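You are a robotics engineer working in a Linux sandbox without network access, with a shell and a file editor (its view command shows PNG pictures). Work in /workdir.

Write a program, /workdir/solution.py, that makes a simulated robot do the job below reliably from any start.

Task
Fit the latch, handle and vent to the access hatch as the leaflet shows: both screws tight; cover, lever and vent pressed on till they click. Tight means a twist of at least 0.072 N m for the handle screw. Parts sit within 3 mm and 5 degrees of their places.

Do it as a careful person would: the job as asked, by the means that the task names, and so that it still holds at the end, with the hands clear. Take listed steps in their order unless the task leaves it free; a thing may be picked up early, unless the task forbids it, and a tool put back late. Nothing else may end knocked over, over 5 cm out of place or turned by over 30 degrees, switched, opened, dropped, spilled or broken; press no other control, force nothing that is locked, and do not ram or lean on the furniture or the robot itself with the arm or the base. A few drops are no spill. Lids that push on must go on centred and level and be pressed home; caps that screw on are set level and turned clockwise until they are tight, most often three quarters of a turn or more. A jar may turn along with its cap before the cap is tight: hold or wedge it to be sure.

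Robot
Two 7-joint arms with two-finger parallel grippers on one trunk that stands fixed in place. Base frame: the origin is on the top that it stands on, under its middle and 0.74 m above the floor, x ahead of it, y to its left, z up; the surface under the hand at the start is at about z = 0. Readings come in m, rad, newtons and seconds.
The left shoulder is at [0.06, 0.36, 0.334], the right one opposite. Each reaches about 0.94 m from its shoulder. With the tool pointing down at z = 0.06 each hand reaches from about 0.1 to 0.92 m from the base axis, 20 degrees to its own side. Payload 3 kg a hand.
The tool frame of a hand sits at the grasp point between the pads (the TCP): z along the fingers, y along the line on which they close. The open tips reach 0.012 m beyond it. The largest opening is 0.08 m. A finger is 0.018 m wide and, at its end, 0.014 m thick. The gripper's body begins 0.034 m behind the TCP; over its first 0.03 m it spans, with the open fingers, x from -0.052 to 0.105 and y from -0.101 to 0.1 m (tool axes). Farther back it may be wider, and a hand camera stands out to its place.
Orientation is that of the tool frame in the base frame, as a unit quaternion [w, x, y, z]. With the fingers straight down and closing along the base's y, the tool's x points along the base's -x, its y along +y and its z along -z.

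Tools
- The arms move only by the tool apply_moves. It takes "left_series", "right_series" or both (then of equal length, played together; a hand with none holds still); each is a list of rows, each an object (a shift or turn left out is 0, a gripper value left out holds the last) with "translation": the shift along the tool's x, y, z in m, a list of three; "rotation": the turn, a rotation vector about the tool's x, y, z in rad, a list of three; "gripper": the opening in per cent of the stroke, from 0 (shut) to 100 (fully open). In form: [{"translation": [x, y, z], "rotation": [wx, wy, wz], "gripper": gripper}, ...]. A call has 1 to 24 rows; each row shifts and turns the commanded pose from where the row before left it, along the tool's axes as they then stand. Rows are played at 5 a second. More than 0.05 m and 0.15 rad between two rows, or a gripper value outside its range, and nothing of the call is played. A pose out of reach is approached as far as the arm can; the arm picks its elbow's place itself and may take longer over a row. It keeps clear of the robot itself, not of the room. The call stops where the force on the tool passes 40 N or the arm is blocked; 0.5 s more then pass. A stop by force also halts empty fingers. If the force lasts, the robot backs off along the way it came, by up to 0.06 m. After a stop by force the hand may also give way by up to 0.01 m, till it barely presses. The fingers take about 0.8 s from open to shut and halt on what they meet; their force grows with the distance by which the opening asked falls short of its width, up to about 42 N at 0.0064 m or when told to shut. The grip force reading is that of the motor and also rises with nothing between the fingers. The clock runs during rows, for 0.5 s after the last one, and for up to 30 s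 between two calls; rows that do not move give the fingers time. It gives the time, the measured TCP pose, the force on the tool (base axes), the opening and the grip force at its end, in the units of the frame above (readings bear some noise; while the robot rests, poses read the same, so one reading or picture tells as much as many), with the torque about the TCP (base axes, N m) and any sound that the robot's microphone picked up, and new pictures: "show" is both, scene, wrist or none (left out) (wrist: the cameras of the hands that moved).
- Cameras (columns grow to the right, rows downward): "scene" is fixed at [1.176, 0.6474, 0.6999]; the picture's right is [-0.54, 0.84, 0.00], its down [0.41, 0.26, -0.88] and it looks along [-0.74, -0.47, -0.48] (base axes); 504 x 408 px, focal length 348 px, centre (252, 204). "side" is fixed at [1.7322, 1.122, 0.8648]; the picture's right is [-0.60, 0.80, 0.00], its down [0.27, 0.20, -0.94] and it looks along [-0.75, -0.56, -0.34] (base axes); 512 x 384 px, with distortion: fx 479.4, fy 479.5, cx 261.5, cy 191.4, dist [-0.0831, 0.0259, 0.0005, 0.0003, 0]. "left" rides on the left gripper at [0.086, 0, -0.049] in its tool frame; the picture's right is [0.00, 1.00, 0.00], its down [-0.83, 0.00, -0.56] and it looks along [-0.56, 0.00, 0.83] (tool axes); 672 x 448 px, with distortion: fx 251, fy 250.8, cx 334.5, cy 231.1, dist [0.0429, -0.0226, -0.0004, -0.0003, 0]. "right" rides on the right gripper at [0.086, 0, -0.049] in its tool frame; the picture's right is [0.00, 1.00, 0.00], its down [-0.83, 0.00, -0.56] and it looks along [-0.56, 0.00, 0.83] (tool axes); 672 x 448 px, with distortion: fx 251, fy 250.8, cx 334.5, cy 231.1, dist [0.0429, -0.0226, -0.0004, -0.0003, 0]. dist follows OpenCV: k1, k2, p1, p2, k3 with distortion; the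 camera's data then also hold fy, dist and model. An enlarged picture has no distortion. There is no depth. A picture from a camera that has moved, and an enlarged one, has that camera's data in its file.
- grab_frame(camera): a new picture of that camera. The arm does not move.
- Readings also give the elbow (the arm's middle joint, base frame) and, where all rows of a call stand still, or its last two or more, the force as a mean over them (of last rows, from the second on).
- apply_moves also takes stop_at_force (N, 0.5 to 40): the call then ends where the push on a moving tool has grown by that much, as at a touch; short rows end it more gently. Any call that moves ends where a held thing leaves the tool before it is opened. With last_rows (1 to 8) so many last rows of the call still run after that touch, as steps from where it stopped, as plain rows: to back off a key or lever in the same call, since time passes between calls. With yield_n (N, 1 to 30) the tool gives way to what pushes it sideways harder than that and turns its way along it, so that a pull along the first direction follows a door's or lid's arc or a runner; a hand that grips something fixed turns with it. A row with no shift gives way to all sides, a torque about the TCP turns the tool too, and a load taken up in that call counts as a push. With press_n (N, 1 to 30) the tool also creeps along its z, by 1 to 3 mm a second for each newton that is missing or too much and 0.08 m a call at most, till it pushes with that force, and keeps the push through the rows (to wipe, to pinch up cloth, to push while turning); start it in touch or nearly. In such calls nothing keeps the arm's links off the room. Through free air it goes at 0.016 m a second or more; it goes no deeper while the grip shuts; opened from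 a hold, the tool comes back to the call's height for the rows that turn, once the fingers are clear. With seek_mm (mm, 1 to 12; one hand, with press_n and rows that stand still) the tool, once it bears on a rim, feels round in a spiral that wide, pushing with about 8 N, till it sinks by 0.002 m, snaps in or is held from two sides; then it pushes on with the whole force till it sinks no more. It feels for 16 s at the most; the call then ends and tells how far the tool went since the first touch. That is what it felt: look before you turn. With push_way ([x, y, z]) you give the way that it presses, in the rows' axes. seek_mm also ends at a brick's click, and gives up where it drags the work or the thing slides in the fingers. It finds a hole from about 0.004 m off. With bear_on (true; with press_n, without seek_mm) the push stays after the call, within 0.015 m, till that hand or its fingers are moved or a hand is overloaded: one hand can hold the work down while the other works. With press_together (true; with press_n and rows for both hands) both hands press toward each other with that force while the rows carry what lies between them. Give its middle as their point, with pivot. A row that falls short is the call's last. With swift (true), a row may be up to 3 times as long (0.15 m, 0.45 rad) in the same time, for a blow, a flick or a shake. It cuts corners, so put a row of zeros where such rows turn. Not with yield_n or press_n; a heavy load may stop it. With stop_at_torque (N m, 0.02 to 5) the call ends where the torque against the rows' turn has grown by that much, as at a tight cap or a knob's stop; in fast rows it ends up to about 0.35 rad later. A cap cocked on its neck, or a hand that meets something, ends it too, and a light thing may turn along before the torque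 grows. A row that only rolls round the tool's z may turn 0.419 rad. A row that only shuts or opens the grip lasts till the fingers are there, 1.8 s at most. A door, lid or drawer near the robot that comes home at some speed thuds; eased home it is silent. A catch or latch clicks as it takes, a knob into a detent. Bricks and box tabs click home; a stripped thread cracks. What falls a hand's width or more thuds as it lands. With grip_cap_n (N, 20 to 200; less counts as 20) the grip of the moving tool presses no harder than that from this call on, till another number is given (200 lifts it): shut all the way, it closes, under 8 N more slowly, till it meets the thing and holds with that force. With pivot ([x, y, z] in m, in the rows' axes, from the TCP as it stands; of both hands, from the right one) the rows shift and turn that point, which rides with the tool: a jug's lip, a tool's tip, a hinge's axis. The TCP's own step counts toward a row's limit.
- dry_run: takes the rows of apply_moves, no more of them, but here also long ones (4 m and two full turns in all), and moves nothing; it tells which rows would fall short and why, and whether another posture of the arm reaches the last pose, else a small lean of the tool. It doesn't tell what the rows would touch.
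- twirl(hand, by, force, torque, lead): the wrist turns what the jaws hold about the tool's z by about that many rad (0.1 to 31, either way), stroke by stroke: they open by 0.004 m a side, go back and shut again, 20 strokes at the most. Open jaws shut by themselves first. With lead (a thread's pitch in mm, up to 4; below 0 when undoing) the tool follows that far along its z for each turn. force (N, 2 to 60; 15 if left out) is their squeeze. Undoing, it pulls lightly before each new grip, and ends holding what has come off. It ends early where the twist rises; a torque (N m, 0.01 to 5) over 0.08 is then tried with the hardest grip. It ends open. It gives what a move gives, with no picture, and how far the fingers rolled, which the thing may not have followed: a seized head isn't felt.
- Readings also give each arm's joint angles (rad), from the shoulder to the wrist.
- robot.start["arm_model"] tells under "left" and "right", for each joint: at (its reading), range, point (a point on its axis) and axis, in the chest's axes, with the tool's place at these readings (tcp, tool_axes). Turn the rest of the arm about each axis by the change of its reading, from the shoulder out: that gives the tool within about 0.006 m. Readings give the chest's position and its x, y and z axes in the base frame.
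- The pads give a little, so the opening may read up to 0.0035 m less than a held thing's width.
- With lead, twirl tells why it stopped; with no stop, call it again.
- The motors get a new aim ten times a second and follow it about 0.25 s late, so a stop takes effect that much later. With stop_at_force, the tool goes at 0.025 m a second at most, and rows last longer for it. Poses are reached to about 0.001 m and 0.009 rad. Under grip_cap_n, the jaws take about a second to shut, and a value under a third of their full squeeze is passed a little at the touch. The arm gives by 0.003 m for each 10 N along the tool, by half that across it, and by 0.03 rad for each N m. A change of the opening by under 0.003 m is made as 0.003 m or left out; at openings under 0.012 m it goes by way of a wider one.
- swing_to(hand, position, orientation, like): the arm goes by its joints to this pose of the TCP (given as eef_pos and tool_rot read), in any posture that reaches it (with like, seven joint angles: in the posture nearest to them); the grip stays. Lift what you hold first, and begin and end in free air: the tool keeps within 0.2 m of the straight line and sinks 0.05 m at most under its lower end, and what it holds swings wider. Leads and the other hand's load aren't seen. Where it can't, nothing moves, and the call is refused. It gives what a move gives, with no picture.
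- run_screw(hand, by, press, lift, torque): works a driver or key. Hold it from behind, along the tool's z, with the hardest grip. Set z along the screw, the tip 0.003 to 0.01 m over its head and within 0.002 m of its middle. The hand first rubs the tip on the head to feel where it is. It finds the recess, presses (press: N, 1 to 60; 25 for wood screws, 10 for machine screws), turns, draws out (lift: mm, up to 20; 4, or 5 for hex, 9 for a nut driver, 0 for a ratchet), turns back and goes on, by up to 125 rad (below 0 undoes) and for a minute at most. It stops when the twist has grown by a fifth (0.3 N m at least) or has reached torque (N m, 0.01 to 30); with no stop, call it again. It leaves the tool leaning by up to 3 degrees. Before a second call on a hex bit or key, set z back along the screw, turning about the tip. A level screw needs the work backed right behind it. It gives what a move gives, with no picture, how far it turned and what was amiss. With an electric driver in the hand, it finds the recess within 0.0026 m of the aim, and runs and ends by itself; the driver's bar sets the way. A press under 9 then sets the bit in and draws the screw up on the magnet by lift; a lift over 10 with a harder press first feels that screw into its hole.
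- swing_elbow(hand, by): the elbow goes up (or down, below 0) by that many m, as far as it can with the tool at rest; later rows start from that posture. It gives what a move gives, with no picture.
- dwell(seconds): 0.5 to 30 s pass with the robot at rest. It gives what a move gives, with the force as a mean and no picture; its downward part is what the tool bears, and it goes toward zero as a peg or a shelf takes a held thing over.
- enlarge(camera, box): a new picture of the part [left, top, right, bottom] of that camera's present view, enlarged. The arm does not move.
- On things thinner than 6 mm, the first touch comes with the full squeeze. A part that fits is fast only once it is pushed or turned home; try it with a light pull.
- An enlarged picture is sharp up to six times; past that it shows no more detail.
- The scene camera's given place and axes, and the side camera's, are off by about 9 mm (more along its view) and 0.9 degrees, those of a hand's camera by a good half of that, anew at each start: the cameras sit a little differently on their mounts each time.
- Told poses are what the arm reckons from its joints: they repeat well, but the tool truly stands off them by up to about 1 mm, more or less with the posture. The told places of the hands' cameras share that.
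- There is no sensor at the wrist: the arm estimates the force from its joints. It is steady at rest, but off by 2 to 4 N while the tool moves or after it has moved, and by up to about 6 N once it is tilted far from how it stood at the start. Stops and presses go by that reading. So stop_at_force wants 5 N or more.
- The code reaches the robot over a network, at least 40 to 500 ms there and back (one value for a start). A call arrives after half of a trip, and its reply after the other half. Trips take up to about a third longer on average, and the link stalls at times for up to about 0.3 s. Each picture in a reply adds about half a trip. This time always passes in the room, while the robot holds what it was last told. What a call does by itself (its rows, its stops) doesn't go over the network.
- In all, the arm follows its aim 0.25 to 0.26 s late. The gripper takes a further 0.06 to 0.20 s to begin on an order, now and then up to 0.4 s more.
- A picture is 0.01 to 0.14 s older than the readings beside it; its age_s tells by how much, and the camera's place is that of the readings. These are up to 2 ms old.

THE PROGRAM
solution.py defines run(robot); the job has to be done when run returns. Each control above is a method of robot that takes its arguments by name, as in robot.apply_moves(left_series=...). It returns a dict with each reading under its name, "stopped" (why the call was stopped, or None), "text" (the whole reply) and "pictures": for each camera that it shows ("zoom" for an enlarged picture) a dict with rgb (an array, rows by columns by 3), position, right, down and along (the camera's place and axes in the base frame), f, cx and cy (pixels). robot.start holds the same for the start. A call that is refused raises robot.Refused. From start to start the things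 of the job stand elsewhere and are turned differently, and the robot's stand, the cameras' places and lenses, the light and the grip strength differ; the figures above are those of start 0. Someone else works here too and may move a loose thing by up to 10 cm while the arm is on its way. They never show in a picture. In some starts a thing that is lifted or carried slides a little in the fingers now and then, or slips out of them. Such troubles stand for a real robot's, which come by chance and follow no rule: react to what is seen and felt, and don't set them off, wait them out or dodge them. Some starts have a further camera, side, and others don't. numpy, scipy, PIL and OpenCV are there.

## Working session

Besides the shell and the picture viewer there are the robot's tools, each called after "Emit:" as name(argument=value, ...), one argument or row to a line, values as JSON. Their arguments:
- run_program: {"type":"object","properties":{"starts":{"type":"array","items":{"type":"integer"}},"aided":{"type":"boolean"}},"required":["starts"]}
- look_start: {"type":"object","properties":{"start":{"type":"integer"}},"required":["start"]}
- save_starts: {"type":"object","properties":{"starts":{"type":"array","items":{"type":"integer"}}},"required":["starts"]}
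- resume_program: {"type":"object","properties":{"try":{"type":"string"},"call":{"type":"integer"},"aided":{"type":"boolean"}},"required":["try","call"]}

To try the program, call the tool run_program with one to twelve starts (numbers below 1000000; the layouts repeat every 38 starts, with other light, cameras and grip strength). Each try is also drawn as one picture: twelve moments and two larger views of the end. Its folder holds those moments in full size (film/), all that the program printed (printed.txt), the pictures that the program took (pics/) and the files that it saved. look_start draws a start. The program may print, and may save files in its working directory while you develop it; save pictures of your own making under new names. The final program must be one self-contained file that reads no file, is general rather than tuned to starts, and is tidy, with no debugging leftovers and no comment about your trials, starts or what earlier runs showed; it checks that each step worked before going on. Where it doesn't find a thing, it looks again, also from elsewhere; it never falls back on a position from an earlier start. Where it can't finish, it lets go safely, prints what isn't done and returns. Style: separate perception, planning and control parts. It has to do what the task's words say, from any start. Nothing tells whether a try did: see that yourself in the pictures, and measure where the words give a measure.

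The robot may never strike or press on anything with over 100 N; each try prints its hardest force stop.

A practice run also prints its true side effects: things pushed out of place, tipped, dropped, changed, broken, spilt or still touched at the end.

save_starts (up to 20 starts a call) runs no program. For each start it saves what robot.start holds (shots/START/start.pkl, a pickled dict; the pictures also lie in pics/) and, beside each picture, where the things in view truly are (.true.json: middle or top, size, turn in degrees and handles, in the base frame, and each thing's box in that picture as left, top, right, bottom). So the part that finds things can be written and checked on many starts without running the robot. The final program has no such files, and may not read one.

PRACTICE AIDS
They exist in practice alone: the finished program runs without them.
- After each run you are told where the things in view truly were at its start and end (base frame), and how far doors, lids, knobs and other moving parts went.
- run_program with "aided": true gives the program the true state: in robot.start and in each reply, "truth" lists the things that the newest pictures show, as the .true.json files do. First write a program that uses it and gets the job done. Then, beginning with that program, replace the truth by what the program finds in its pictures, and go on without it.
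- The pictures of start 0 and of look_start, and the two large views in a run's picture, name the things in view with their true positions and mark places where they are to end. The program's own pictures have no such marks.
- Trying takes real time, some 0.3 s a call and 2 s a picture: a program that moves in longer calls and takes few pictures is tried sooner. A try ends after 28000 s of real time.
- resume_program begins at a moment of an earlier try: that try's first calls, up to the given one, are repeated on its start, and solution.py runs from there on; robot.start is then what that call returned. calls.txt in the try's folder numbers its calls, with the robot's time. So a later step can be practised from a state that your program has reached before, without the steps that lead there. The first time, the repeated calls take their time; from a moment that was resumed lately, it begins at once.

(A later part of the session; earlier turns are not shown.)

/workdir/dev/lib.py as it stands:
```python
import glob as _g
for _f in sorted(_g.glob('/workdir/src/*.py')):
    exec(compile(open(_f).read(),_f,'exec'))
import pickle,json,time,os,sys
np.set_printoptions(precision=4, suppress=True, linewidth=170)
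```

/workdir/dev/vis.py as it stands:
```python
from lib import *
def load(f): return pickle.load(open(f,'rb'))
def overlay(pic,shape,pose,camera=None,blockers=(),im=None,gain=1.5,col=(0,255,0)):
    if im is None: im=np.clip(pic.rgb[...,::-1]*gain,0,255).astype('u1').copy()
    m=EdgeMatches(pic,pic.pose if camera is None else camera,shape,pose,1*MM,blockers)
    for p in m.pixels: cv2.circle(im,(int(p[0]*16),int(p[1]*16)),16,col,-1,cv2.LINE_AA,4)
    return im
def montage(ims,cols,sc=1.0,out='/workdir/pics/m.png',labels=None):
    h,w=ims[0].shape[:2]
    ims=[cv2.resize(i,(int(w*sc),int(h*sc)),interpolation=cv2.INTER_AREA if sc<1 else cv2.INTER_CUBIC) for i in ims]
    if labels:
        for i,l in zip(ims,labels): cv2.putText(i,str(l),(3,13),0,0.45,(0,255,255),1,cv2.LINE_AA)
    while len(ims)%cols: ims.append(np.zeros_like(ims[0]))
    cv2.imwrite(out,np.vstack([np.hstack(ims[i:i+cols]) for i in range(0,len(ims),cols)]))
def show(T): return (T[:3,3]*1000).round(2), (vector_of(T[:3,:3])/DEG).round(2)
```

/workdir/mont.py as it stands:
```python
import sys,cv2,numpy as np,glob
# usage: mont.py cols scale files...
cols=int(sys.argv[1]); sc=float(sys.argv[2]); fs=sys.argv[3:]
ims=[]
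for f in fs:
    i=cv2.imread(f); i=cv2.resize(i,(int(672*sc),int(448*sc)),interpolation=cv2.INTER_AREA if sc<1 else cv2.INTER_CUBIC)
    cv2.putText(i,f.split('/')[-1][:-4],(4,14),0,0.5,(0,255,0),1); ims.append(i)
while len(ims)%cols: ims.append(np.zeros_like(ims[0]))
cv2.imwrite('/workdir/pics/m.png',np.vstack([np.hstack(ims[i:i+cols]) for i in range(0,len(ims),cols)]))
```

View /workdir/pics/leaf.png

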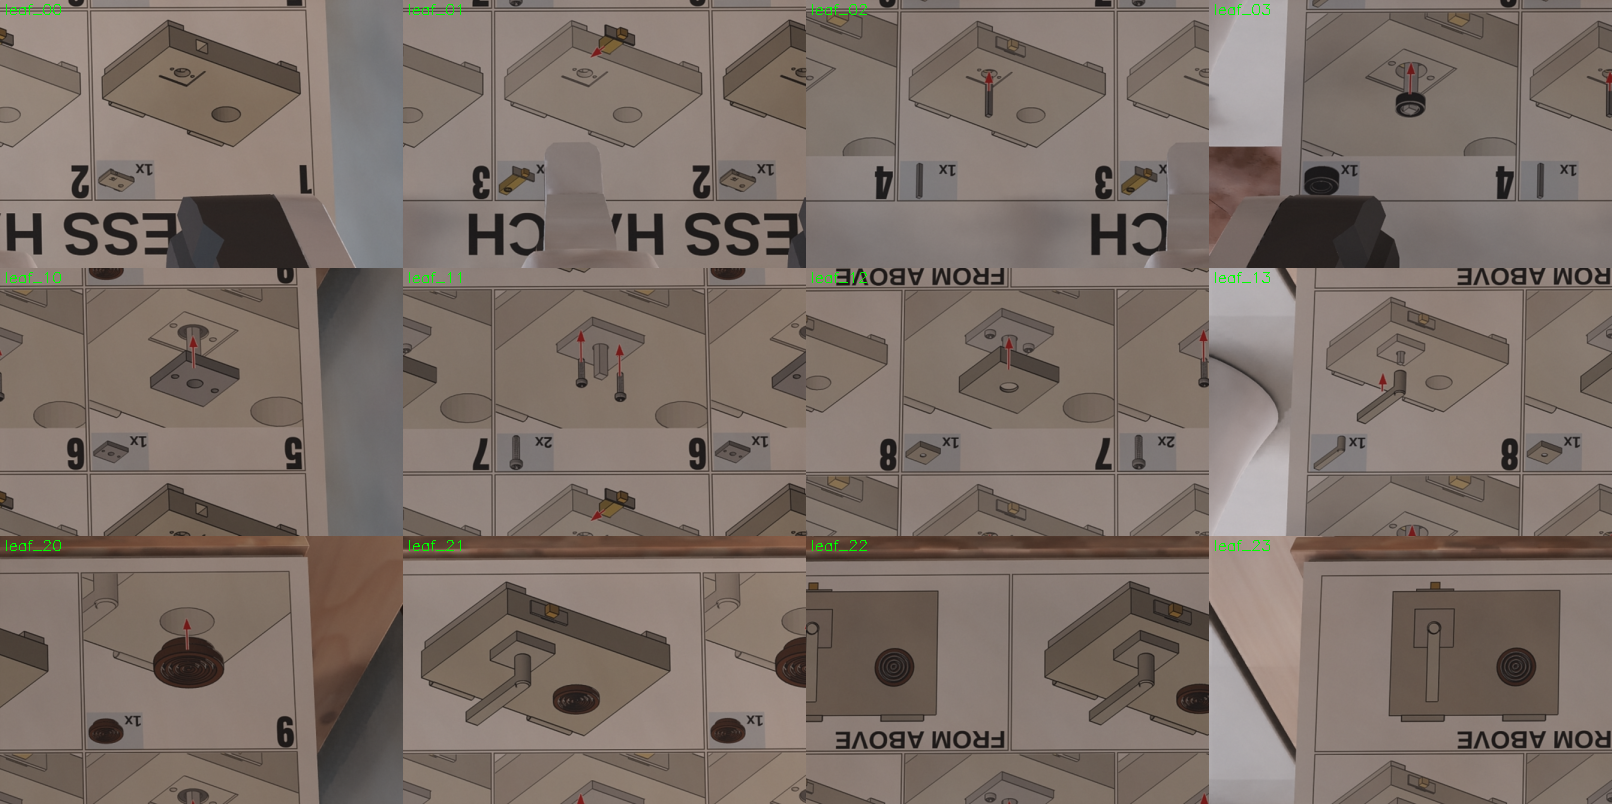

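View /workdir/pics/m.png

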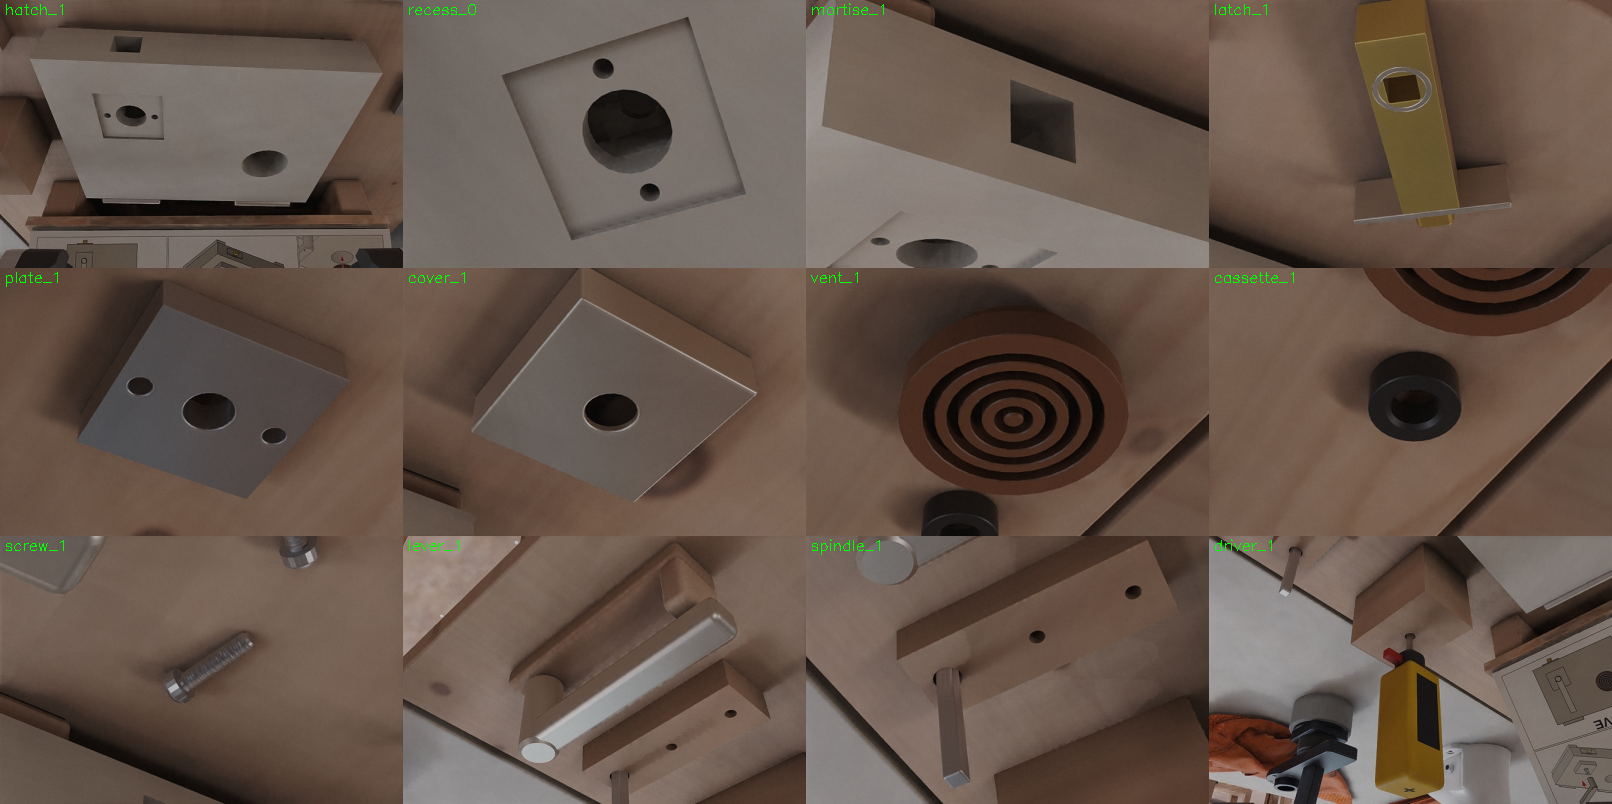

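```bash
cd /workdir; python3 - <<'E'
import pickle,json,glob
s=pickle.load(open('shots/12/start.pkl','rb'))
print({k:(v if k not in('pictures','text','arm_model','truth') else '..') for k,v in s.items()})
print({k:v for k,v in s['pictures']['left'].items() if k!='rgb'})
p=pickle.load(open('runs/005_start12/my/latch_1.pkl','rb'))
print({k:v for k,v in p.items() if k not in('rgb','truth')})
for t in json.load(open('shots/12/pics/000_scene.true.json'))['things']: print(t)
E
cat dev/exp.py; cat runs/005_start12/calls.txt | head -8; tail -30 runs/005_start12/printed.txt | cut -c1-400
```

```text
{'stopped': None, 'text': '..', 't': 0.0, 'left_eef_pos': [0.4806, 0.4693, 0.3134], 'left_tool_rot': [0.0, 0.001, 1.0, 0.0], 'left_wrist_force': [0.0, 0.0, 0.0], 'left_ft_torque': [0.0, 0.0, 0.0], 'left_finger_gap': 0.0801, 'left_grasp_force': 0.0, 'left_joint angles': [-0.255, -0.319, 0.0, 2.464, 0.0, 0.995, -0.257], 'left_elbow': [0.04, 0.3549, 0.66], 'right_eef_pos': [0.4848, 0.0255, 0.3698], 'right_tool_rot': [0.0, -0.001, 1.0, -0.001], 'right_wrist_force': [0.0, 0.0, 0.0], 'right_ft_torque': [0.0, 0.0, 0.0], 'right_finger_gap': 0.0801, 'right_grasp_force': 0.1, 'right_joint angles': [0.635, 0.054, 0.105, 1.904, -0.007, 1.185, 0.74], 'right_elbow': [0.134, -0.2952, 0.6449], 'chest position': [-0.0001, -0.0, 0.334], 'chest axes': [[1.0, -0.0002, 0.0], [0.0002, 1.0, 0.0], [0.0, 0.0, 1.0]], 'pictures': '..', 'arm_model': '..'}
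{'position': array([0.3945, 0.4695, 0.3624]), 'right': array([-1.e-04,  1.e+00,  2.e-04]), 'down': array([ 8.275e-01, -1.000e-04,  5.615e-01]), 'along': array([ 5.615e-01,  2.000e-04, -8.275e-01]), 'f': 251.0, 'cx': 334.5, 'cy': 231.1, 'fy': 250.8, 'dist': array([ 0.0429, -0.0226, -0.0004, -0.0003,  0.    ]), 'model': 'radial', 'age_s': 0.031}
{'position': array([0.4409, 0.4324, 0.1813]), 'right': array([0.8653, 0.5011, 0.0019]), 'down': array([ 0.3579, -0.6206,  0.6978]), 'along': array([ 0.3508, -0.6031, -0.7163]), 'f': 1195.1, 'cx': 337.2, 'cy': 224.9, 'age_s': 0.035, 'tcp': (array([0.4878, 0.3517, 0.1477]), array([[-0.49237056,  0.86561262,  0.09102758],
       [ 0.85268265,  0.50069668, -0.14911451],
       [-0.17465261,  0.00419804, -0.98462117]])), 'gap': 0.0801, 'hand': 'left'}
{'name': 'access hatch', 'centre': [0.517, 0.104, 0.029], 'size': [0.25, 0.199, 0.057], 'yaw': 177.0, 'tilt': 0, 'foot_top_z': [0.0, 0.057], 'box': [164, 246, 272, 322]}
{'name': 'tubular latch', 'centre': [0.525, 0.288, 0.009], 'size': [0.056, 0.09, 0.019], 'yaw': 40.0, 'tilt': 0, 'foot_top_z': [0.0, 0.019], 'box': [261, 298, 296, 316]}
{'name': 'square spindle', 'centre': [0.261, 0.212, 0.04], 'size': [0.008, 0.008, 0.072], 'yaw': 180.0, 'tilt': 0, 'foot_top_z': [0.004, 0.076], 'box': [290, 236, 293, 253]}
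{'name': 'spring cassette', 'centre': [0.81, 0.22, 0.005], 'size': [0.023, 0.023, 0.01], 'yaw': -17.0, 'tilt': 0, 'foot_top_z': [0.0, 0.01], 'box': [189, 360, 201, 371]}
{'name': 'inner rose plate', 'centre': [0.737, 0.135, 0.005], 'size': [0.052, 0.052, 0.01], 'yaw': 3.0, 'tilt': 0, 'foot_top_z': [0.0, 0.01], 'box': [167, 324, 197, 346]}
{'name': 'handle screw', 'centre': [0.439, 0.292, 0.003], 'size': [0.009, 0.009, 0.026], 'yaw': 143.0, 'tilt': 83, 'foot_top_z': [-0.003, 0.01]}
{'name': 'handle screw', 'centre': [0.449, 0.242, 0.003], 'size': [0.009, 0.009, 0.026], 'yaw': 136.0, 'tilt': 83, 'foot_top_z': [-0.004, 0.01]}
{'name': 'rose cover', 'centre': [0.661, 0.26, 0.008], 'size': [0.059, 0.059, 0.015], 'yaw': -94.0, 'tilt': 0, 'foot_top_z': [0.0, 0.015], 'box': [227, 319, 261, 345]}
{'name': 'lever handle', 'centre': [0.334, 0.293, 0.034], 'size': [0.02, 0.122, 0.044], 'yaw': -90.0, 'tilt': 0, 'foot_top_z': [0.012, 0.056], 'box': [297, 250, 317, 272]}
{'name': 'round vent', 'centre': [0.792, 0.282, 0.011], 'size': [0.058, 0.058, 0.021], 'yaw': -180.0, 'tilt': 0, 'foot_top_z': [0.0, 0.021], 'box': [210, 355, 237, 379]}
{'name': 'access hatch leaflet', 'centre': [0.528, -0.114, 0.203], 'size': [0.42, 0.193, 0.265], 'yaw': 180.0, 'tilt': 0, 'foot_top_z': [0.07, 0.335], 'box': [71, 144, 218, 295]}
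{'name': 'electric cross screwdriver', 'centre': [0.293, 0.091, 0.159], 'size': [0.042, 0.042, 0.134], 'yaw': 180.0, 'tilt': 0, 'foot_top_z': [0.092, 0.226], 'box': [244, 185, 261, 229]}
{'name': 'heating manifold leaflet', 'centre': [0.522, -0.331, 0.203], 'size': [0.42, 0.193, 0.265], 'yaw': 0.0, 'tilt': 0, 'foot_top_z': [0.07, 0.335], 'box': [34, 139, 150, 272]}
from base import *
import lib
def run(robot):
    d=Dev(robot); A={s:lib.Arm(robot.start,s) for s in('left','right')}
    def swing(h,p,R,like=None):
        T=lib.frame(p,R); P=A[h].postures(T); q0=d.q(h) if like is None else like
        q=P[np.argmin(np.linalg.norm(P-q0,axis=1))]; t0=d.r['t']; qs=d.q(h)
        r=d.call('swing_to',hand=h,position=[float(x) for x in p],orientation=R2quat(R),like=q.tolist())
        p1,R1=d.pose(h)
        print('swing',h,'err',(p1-p)*1000,np.degrees(logR(R1@R.T)).round(2),'dq',d.q(h)-q,'maxstep %.2f'%np.abs(q-qs).max(),'sim %.1f real %.1f'%(d.r['t']-t0,d.dt),r['stopped'])
        return r
    r=swing('left',[0.5,0.25,0.5],down(0)); print(r['text'])
    p,R=d.campose([0.5,0.25,0.53],0.35,90,-56)
    r=swing('right',p,R)
    for k,yaw in enumerate((0,-90,90)):
        swing('left',[0.5,0.25,0.5],down(yaw))
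        d.zoom('right',[0.5,0.25,0.58],0.3,f'hand{k}')
        d.zoom('right',[0.5,0.25,0.51],0.08,f'fing{k}')
    d.grip('left',20); d.zoom('right',[0.5,0.25,0.51],0.08,f'fing3'); d.zoom('left',[0.5,0.25,0.5],0.04,f'own0')
    d.grip('left',100);  d.zoom('left',[0.5,0.25,0.5],0.08,f'own1')
    # commanded pose semantics
    for i in range(3):
        r=d.call('apply_moves',left_series=[{}]); print(d.pose('left')[0],d.r['left_tool_rot'],d.r['t'],d.dt)
    print(r['text'])
    for i in range(4):
        r=d.call('apply_moves',left_series=[{'translation':[0.0003,0,0]}]); print(d.pose('left')[0],d.r['left_tool_rot'],d.r['t'],d.dt)
    for i in range(4):
        r=d.call('apply_moves',left_series=[{'translation':[0.0,0,0.02*(-1)**i]}]); print(d.pose('left')[0],d.r['left_tool_rot'],d.r['t'],d.dt)
    r=d.call('dwell',seconds=1); print(d.pose('left')[0],d.r['left_tool_rot'],d.r['t'],d.dt)
    print(r)
    r=d.call('dry_run',left_series=[{'translation':[0.0,0.9,0]}]); print(r)
    swing('left',[0.5,0.27,0.5],down(90)); swing('left',[0.5,0.27,0.45],down(90)); swing('left',[0.6,0.4,0.3],down(0)); 
    swing('left',[0.6,0.4,0.3],down(0),like=d.q('left')+np.array([-1,0,1,0,0,0,0]))
    swing('left',[0.6,0.3,0.04],down(0,20)); swing('left',[0.6,0.3,0.3],down(0,0))
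1 2.8 s apply_moves
2 2.9 s enlarge
3 6.4 s apply_moves
4 6.6 s enlarge
5 10.3 s apply_moves
6 10.5 s enlarge
7 13.4 s apply_moves
8 13.6 s enlarge
move left [0.6244 0.3233 0.1476] err [ 0.3836 -0.7575  0.7173] [-0.04 -0.44  0.06] F [1.5, -1.0, -0.6] gap 0.0801 q [-0.841  0.459  0.864  2.229 -0.372  0.541 -0.78 ] t 16.4 real 1.4 
move left [0.6247 0.1959 0.1467] err [ 0.6836 -0.0425 -0.1827] [-0.07  0.41  0.26] F [-0.7, -0.1, -0.7] gap 0.0801 q [ 0.028  0.386  0.288  2.086 -0.433  0.7    1.681] t 20.3 real 1.8 
move left [0.7739 0.2567 0.1573] err [-61.3685 -25.3     -4.9857] [  6.34 -11.16  16.02] F [-0.5, 0.5, -0.7] gap 0.0801 q [ 0.007  1.244  0.379  0.513 -0.253  1.798  0.501] t 22.9 real 1.4 
move left [0.7548 0.3465 0.1512] err [-0.2164  0.4425  1.3173] [ 0.41 -0.29  0.32] F [0.4, -1.2, -2.1] gap 0.0801 q [-0.614  0.763  0.717  1.682 -0.459  0.799 -0.799] t 26.1 real 1.6 
move left [0.7544 0.2169 0.1498] err [-0.6164 -1.0425 -0.0827] [-0.33  0.01 -0.14] F [1.4, -0.2, 0.5] gap 0.0801 q [ 0.073  0.684  0.194  1.574 -0.37   0.874  1.503] t 30.0 real 2.0 
move left [0.8034 0.2191 0.1519] err [-49.8685  -0.9     -4.3857] [ 11.31 -19.72  28.23] F [0.0, -0.3, -1.0] gap 0.0801 q [ 0.086  1.281  0.325  0.454 -0.243  1.656  0.756] t 32.4 real 1.1 
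move left [0.773  0.2834 0.1456] err [-0.0164 -0.6575  1.7173] [ 0.18 -0.31 -0.2 ] F [-0.1, 0.1, -1.3] gap 0.0801 q [-0.564  0.887  0.812  1.571 -0.609  0.862 -0.654] t 35.7 real 2.1 
move left [0.7741 0.1575 0.1429] err [ 1.0836  1.5575 -0.9827] [0.08 0.35 0.42] F [0.6, -0.8, -0.4] gap 0.0801 q [ 0.093  0.829  0.298  1.354 -0.466  0.998  1.607] t 39.6 real 2.5 
move left [0.7762 0.1448 0.1505] err [-4.0685  9.8    -5.7857] [  9.6  -17.06  24.25] F [0.1, 0.4, -0.4] gap 0.0801 q [ 0.119  1.237  0.452  0.565 -0.309  1.648  0.81 ] t 42.3 real 1.7 
move left [0.6998 0.199  0.1449] err [-0.2164 -0.0575  1.0173] [ 0.27 -0.09  0.14] F [1.0, 0.0, -1.4] gap 0.0801 q [-0.517  0.719  0.813  1.855 -0.578  0.714 -0.482] t 45.7 real 2.2 
move left [0.6628 0.1351 0.1443] err [-0.2328  0.1     0.4173] [-0.1   0.13 -0.12] F [0.6, -0.3, -1.0] gap 0.0801 q [-0.141  0.539  0.522  1.96  -0.559  0.606  0.742] t 48.3 real 1.7 
move left [0.493  0.2422 0.1548] err [0.7315 0.2    0.5143] [-0.07 -0.06 -0.22] F [-0.7, -0.7, 0.2] gap 0.0801 q [-0.627  0.463  0.88   2.119 -0.192  1.309  0.407] t 50.7 real 1.6 
move left [0.4107 0.3063 0.1425] err [-1.3164  0.2425  0.6173] [0.29 0.18 0.28] F [1.3, -0.2, -1.2] gap 0.0801 q [-0.565 -0.251  0.82   2.882  0.796  0.429 -1.522] t 53.8 real 2.0 
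move left [0.4125 0.1773 0.1422] err [ 0.4836 -0.6425  0.3173] [-0.14  0.12 -0.02] F [0.2, -0.4, 0.1] gap 0.0801 q [-0.89  -0.757  1.599  2.662  0.953  0.75   0.941] t 57.7 real 2.6 
move left [0.4325 0.1678 0.1596] err [-127.5328   63.8    -110.6854] [ 19.51 -33.86  48.98] F [1.1, 0.4, -1.2] gap 0.0801 q [-0.97  -0.67   1.56   2.576  0.86   0.84   0.798] t 59.0 real 0.9 
move left [0.5171 0.2572 0.2207] err [ 0.1    -0.6683  0.9252] [ 0.38 -0.19 -0.22] F [0.2, -0.8, -3.4] gap 0.0801 q [-0.688 -0.117  0.853  2.484  0.504  0.757 -1.787] t 63.5 real 2.9 
move left [0.408  0.213  0.2197] err [-0.1986  0.1986 -0.0748] [-0.21 -0.07  0.4 ] F [1.6, 0.4, -1.2] gap 0.0801 q [-0.456 -0.644  0.955  2.836  1.031  0.714 -1.133] t 65.6 real 1.3 
move left [0.4528 0.1782 0.2139] err [-42.4685  31.2      5.6143] [ -9.22 -22.47 -20.61] F [-0.4, 0.0, 0.1] gap 0.0801 q [-1.023 -0.433  1.405  2.426  0.576  1.075 -0.415] t 67.6 real 1.3 
move left [0.4529 0.1776 0.2139] err [0.9    8.5942 1.0947] [-2.43  3.92 60.33] F [-0.9, 0.8, -1.1] gap 0.0801 q [-1.005 -0.415  1.401  2.428  0.529  1.054 -0.508] t 68.9 real 0.9 
move left [0.4514 0.1781 0.2129] err [33.855 -3.355  6.283] [ 2.19  9.81 14.57] F [-0.9, 0.0, -0.1] gap 0.0801 q [-0.984 -0.421  1.386  2.442  0.538  1.038 -0.52 ] t 70.0 real 0.6 
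move left [0.4523 0.3197 0.1562] err [ 0.3    -0.2774  1.0658] [ 0.01  0.14 -0.11] F [0.3, -1.1, -2.9] gap 0.0801 q [-0.754 -0.106  0.759  2.683  0.829  0.724 -2.257] t 72.7 real 1.7 
move left [0.3933 0.3042 0.1551] err [-0.7113 -0.2394 -0.0342] [0.12 0.03 0.31] F [1.9, 0.7, -2.1] gap 0.0801 q [-0.593 -0.401  0.817  2.937  1.36   0.614 -2.025] t 74.4 real 1.1 
move left [0.3303 0.3819 0.1832] err [ 0.3    1.002 -0.033] [-0.14  0.22 -0.26] F [0.3, -1.9, -1.8] gap 0.0801 q [-0.7   -0.723  0.688  3.032  0.798  0.922 -2.293] t 76.3 real 1.3 
move left [0.3928 0.3545 0.1831] err [ 0.6468 -0.6532 -0.133 ] [-0.05 -0.09 -0.15] F [-0.4, -0.2, -0.6] gap 0.0801 q [-0.695 -0.408  0.724  2.806  0.524  0.855 -2.779] t 78.4 real 1.3 
move left [0.36   0.2925 0.2038] err [-0.1883 -0.5    -0.2548] [ 0.32 -0.1   0.26] F [0.4, 0.2, -1.3] gap 0.0801 q [-0.396 -0.833  0.885  3.032  0.88   0.737 -3.47 ] t 80.8 real 1.5 
move left [0.3128 0.3166 0.2094] err [ 22.8    -11.1595  -2.5338] [  5.27  -4.94 -29.19] F [1.9, -0.2, -0.5] gap 0.0801 q [-0.761 -1.368  1.075  3.03   1.138  1.459 -2.759] t 83.6 real 1.9 
move left [0.3128 0.3167 0.2094] err [-59.0544  22.8456  -2.5338] [ 2.95 -6.54 15.59] F [1.7, -0.2, -0.7] gap 0.0801 q [-0.761 -1.367  1.075  3.03   1.138  1.459 -2.761] t 84.7 real 0.7 
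move left [0.3366 0.2123 0.2402] err [ 0.0466  0.3    -0.3539] [ 0.  -0.1 -0. ] F [0.2, 0.5, -2.3] gap 0.0801 q [-0.48  -1.372  1.134  2.916  1.152  1.3   -3.424] t 87.2 real 1.7 
move left [0.2938 0.2852 0.3043] err [ 0.8    -0.0265  0.0917] [-0.12 -0.08  0.01] F [1.9, -0.7, -2.1] gap 0.0801 q [-0.782 -1.374  0.661  2.923  0.929  1.756 -2.196] t 90.5 real 2.3 
move left [0.4303 0.2284 0.3043] err [-0.0389  0.0611  0.0917] [-0.06  0.53 -0.16] F [-1.8, 0.0, -1.5] gap 0.0801 q [-1.011 -0.724  1.063  2.412  0.808  1.546 -2.726] t 92.6 real 1.4 
```

```bash
cd /workdir; python3 mont.py 3 0.7 runs/007_start17/my/{hand0,hand1,hand2,fing0,fing1,fing3}.png; cat dev/t1.py
```

```text
from vis import *
ms=[]
for s in range(38):
    d=pickle.load(open(f'/workdir/shots/{s}/start.pkl','rb'))
    for side in('left','right'):
        a=Arm(d,side); T=a.forward(d['arm_model'][side]['at']); p=Picture(d['pictures'][side]); m=inverse(T)@p.told
        T2=frame(d[side+'_eef_pos'],Rotation.from_quat(np.roll(d[side+'_tool_rot'],-1)).as_matrix()); m2=inverse(T2)@p.told
        ms.append(np.r_[m[:3,3]*1000,vector_of(m[:3,:3])/DEG,m2[:3,3]*1000,vector_of(m2[:3,:3])/DEG])
ms=np.array(ms); print(ms.mean(0),ms.std(0)); print(rotation_of(ms.mean(0)[9:]*DEG))
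import glob
for s in range(38):
    for f in glob.glob(f'/workdir/shots/{s}/pics/*.true.json'):
        for t in json.load(open(f))['things']:
            if 'way bar' in t['name']: print(s,t['now'],end='; ')
print([s for s in range(38) if 'head pan, tilt' in pickle.load(open(f'/workdir/shots/{s}/start.pkl','rb'))])
# leaflet stand
from rect import *
p=load('/workdir/runs/004_start11/my/leaf.pkl'); cv2.imwrite('/workdir/pics/m.png',np.clip(cv2.resize(p['rgb'][::-1,::-1,::-1],None,fx=2,fy=2)*1.5,0,255))
```

View /workdir/pics/m.png

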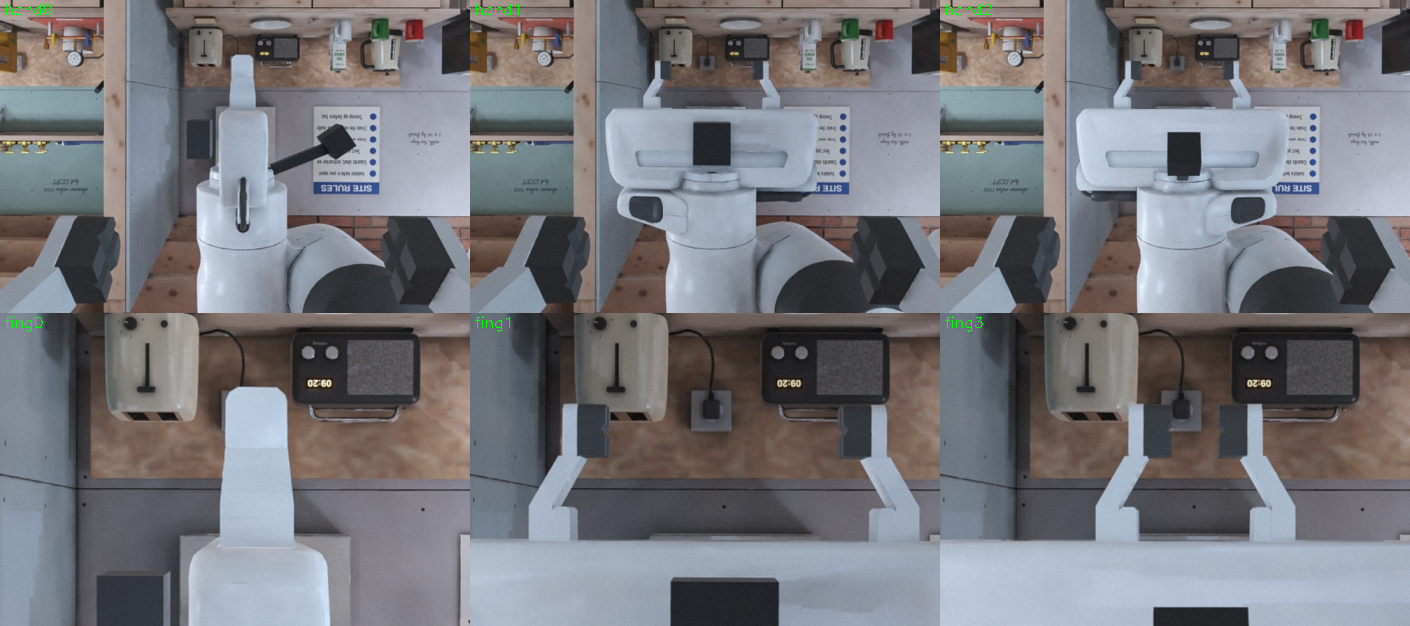

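```bash
cd /workdir/dev; time python3 dims.py | cut -c1-260; cd ..; python3 - <<'E'
import cv2,numpy as np,pickle
p=pickle.load(open('/workdir/runs/004_start11/my/leaf.pkl','rb'))
a=np.clip(cv2.resize(p['rgb'][::-1,::-1,::-1],None,fx=1.2,fy=1.2)*1.5,0,255).astype('u1')
p=pickle.load(open('/workdir/shots/3/start.pkl','rb'))['pictures']['left']
b=np.clip(cv2.resize(p['rgb'][::-1,::-1,::-1],None,fx=1.2,fy=1.2)*1.5,0,255).astype('u1')
cv2.imwrite('pics/m.png',np.hstack([a,b]))
E
```

```text
(array([-4.1 ,  0.43,  5.13]), array([-0.37,  0.57,  0.06])) (array([517.1 , 108.45,  -0.  ]), array([-0.  ,  0.  , -2.97])) 0.9089055643523082 [[0.1, 0.0, 0.1], [-0.0, 0.1, -0.0], [-0.1, 0.2, -0.1], [-0.0, -0.0, -0.0], [-0.1, -0.1, -0.0], [0.1, -0.1, -0.0], [
hatch score 0.91 (array([517.07, 108.43,  -0.  ]), array([-0.  ,  0.  , -2.97])) w=124.99 l=94.99 bot=14.98 sx=-61.95 sy=38.00 rec=53.40 dep=2.47 bore=25.15 pitch=19.49 sh=5.58 vx=61.97 vy=-22.00 vd=44.90 mz=33.02 mw=21.57 mh=19.94
(array([-4.23,  0.44,  5.12]), array([-0.37,  0.6 ,  0.04])) (array([517.11, 108.46,  -0.  ]), array([-0.  ,  0.  , -2.93])) 0.9098671027367035 [[0.1, 0.0, 0.1], [-0.1, 0.1, -0.1], [-0.1, 0.1, -0.1], [-0.0, -0.0, -0.0], [-0.1, -0.1, -0.0], [0.2, -0.1, -0.0], [
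hatch score 0.91 (array([517.12, 108.44,  -0.  ]), array([-0.  ,  0.  , -2.93])) w=125.00 l=95.00 bot=14.98 sx=-61.95 sy=38.00 rec=53.40 dep=2.47 bore=25.16 pitch=19.49 sh=5.58 vx=61.98 vy=-22.00 vd=44.90 mz=33.02 mw=21.57 mh=19.95
latch score 0.92 (array([508.18, 307.77,   0.  ]), array([   0.  ,    0.  , -139.85])) w=10.04 tail=18.92 back=57.44 h=18.25 fw=27.79 ft=2.94 bw=6.95 bh=6.40 bl=70.98 sq=9.62
plate score 0.94 (array([737.27, 134.31,   0.  ]), array([ 0.  , -0.  ,  2.79])) w=26.10 h=9.60 bore=13.33 pitch=19.60 sh=6.12
cover score 0.94 (array([660.6 , 260.34,  -0.  ]), array([  0.  ,   0.  , -94.05])) w=29.51 h=14.62 bore=14.99
vent score 0.91 (array([791.63, 282.4 ,   0.  ]), array([ 0.  , -0.  ,  8.77])) d=58.06 fz=12.36? h=20.48? sd=41.82? r0=45.92 r1=40.02 r2=33.88 r3=28.05 r4=21.88 r5=16.05 r6=9.87 r7=5.02
cassette score 0.87 (array([809.61, 220.28,   0.  ]), array([ -0. ,  -0. , -15.6])) d=23.92 h=9.38 b=14.87
screw score 0.81 (array([446.42, 233.94,   4.86]), array([ 78.24,  53.53, -87.76])) hd=9.30 hh=3.59 sd=4.65 l=22.07
lever score 0.80 (array([283.01, 292.76,  13.11]), array([-0.  , -0.  ,  0.24])) d=19.87 h=43.22 l=111.33 w=8.35 b=29.53 t=42.82
block score 0.79 (array([260.15, 211.25,   0.  ]), array([-0.  ,  0.  , -0.05])) a=13.06 b=102.82 w=20.02 h=19.99 d0=12.52 x1=42.04 x2=84.21 d1=6.49 s=3.84 top=75.95
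stand score 0.63 (array([282.47, 292.76,  -0.  ]), array([ 0.  , -0.  , -0.23])) a=14.04? b=103.44? w=15.00 h=8.01 r0=92.16? r1=103.82? rw=14.74 rh=41.67?
driver score 0.85 (array([292.02,  89.94,   0.  ]), array([-0.  , -0.  ,  0.11])) a=52.66 b=34.87 h=70.25 hole=10.87 w=20.68 w2=20.57 z0=114.83 z1=225.98 sd=6.84 cd=26.75 cz=94.00?
real	0m14.435s
user	0m15.150s
sys	0m0.661s
```

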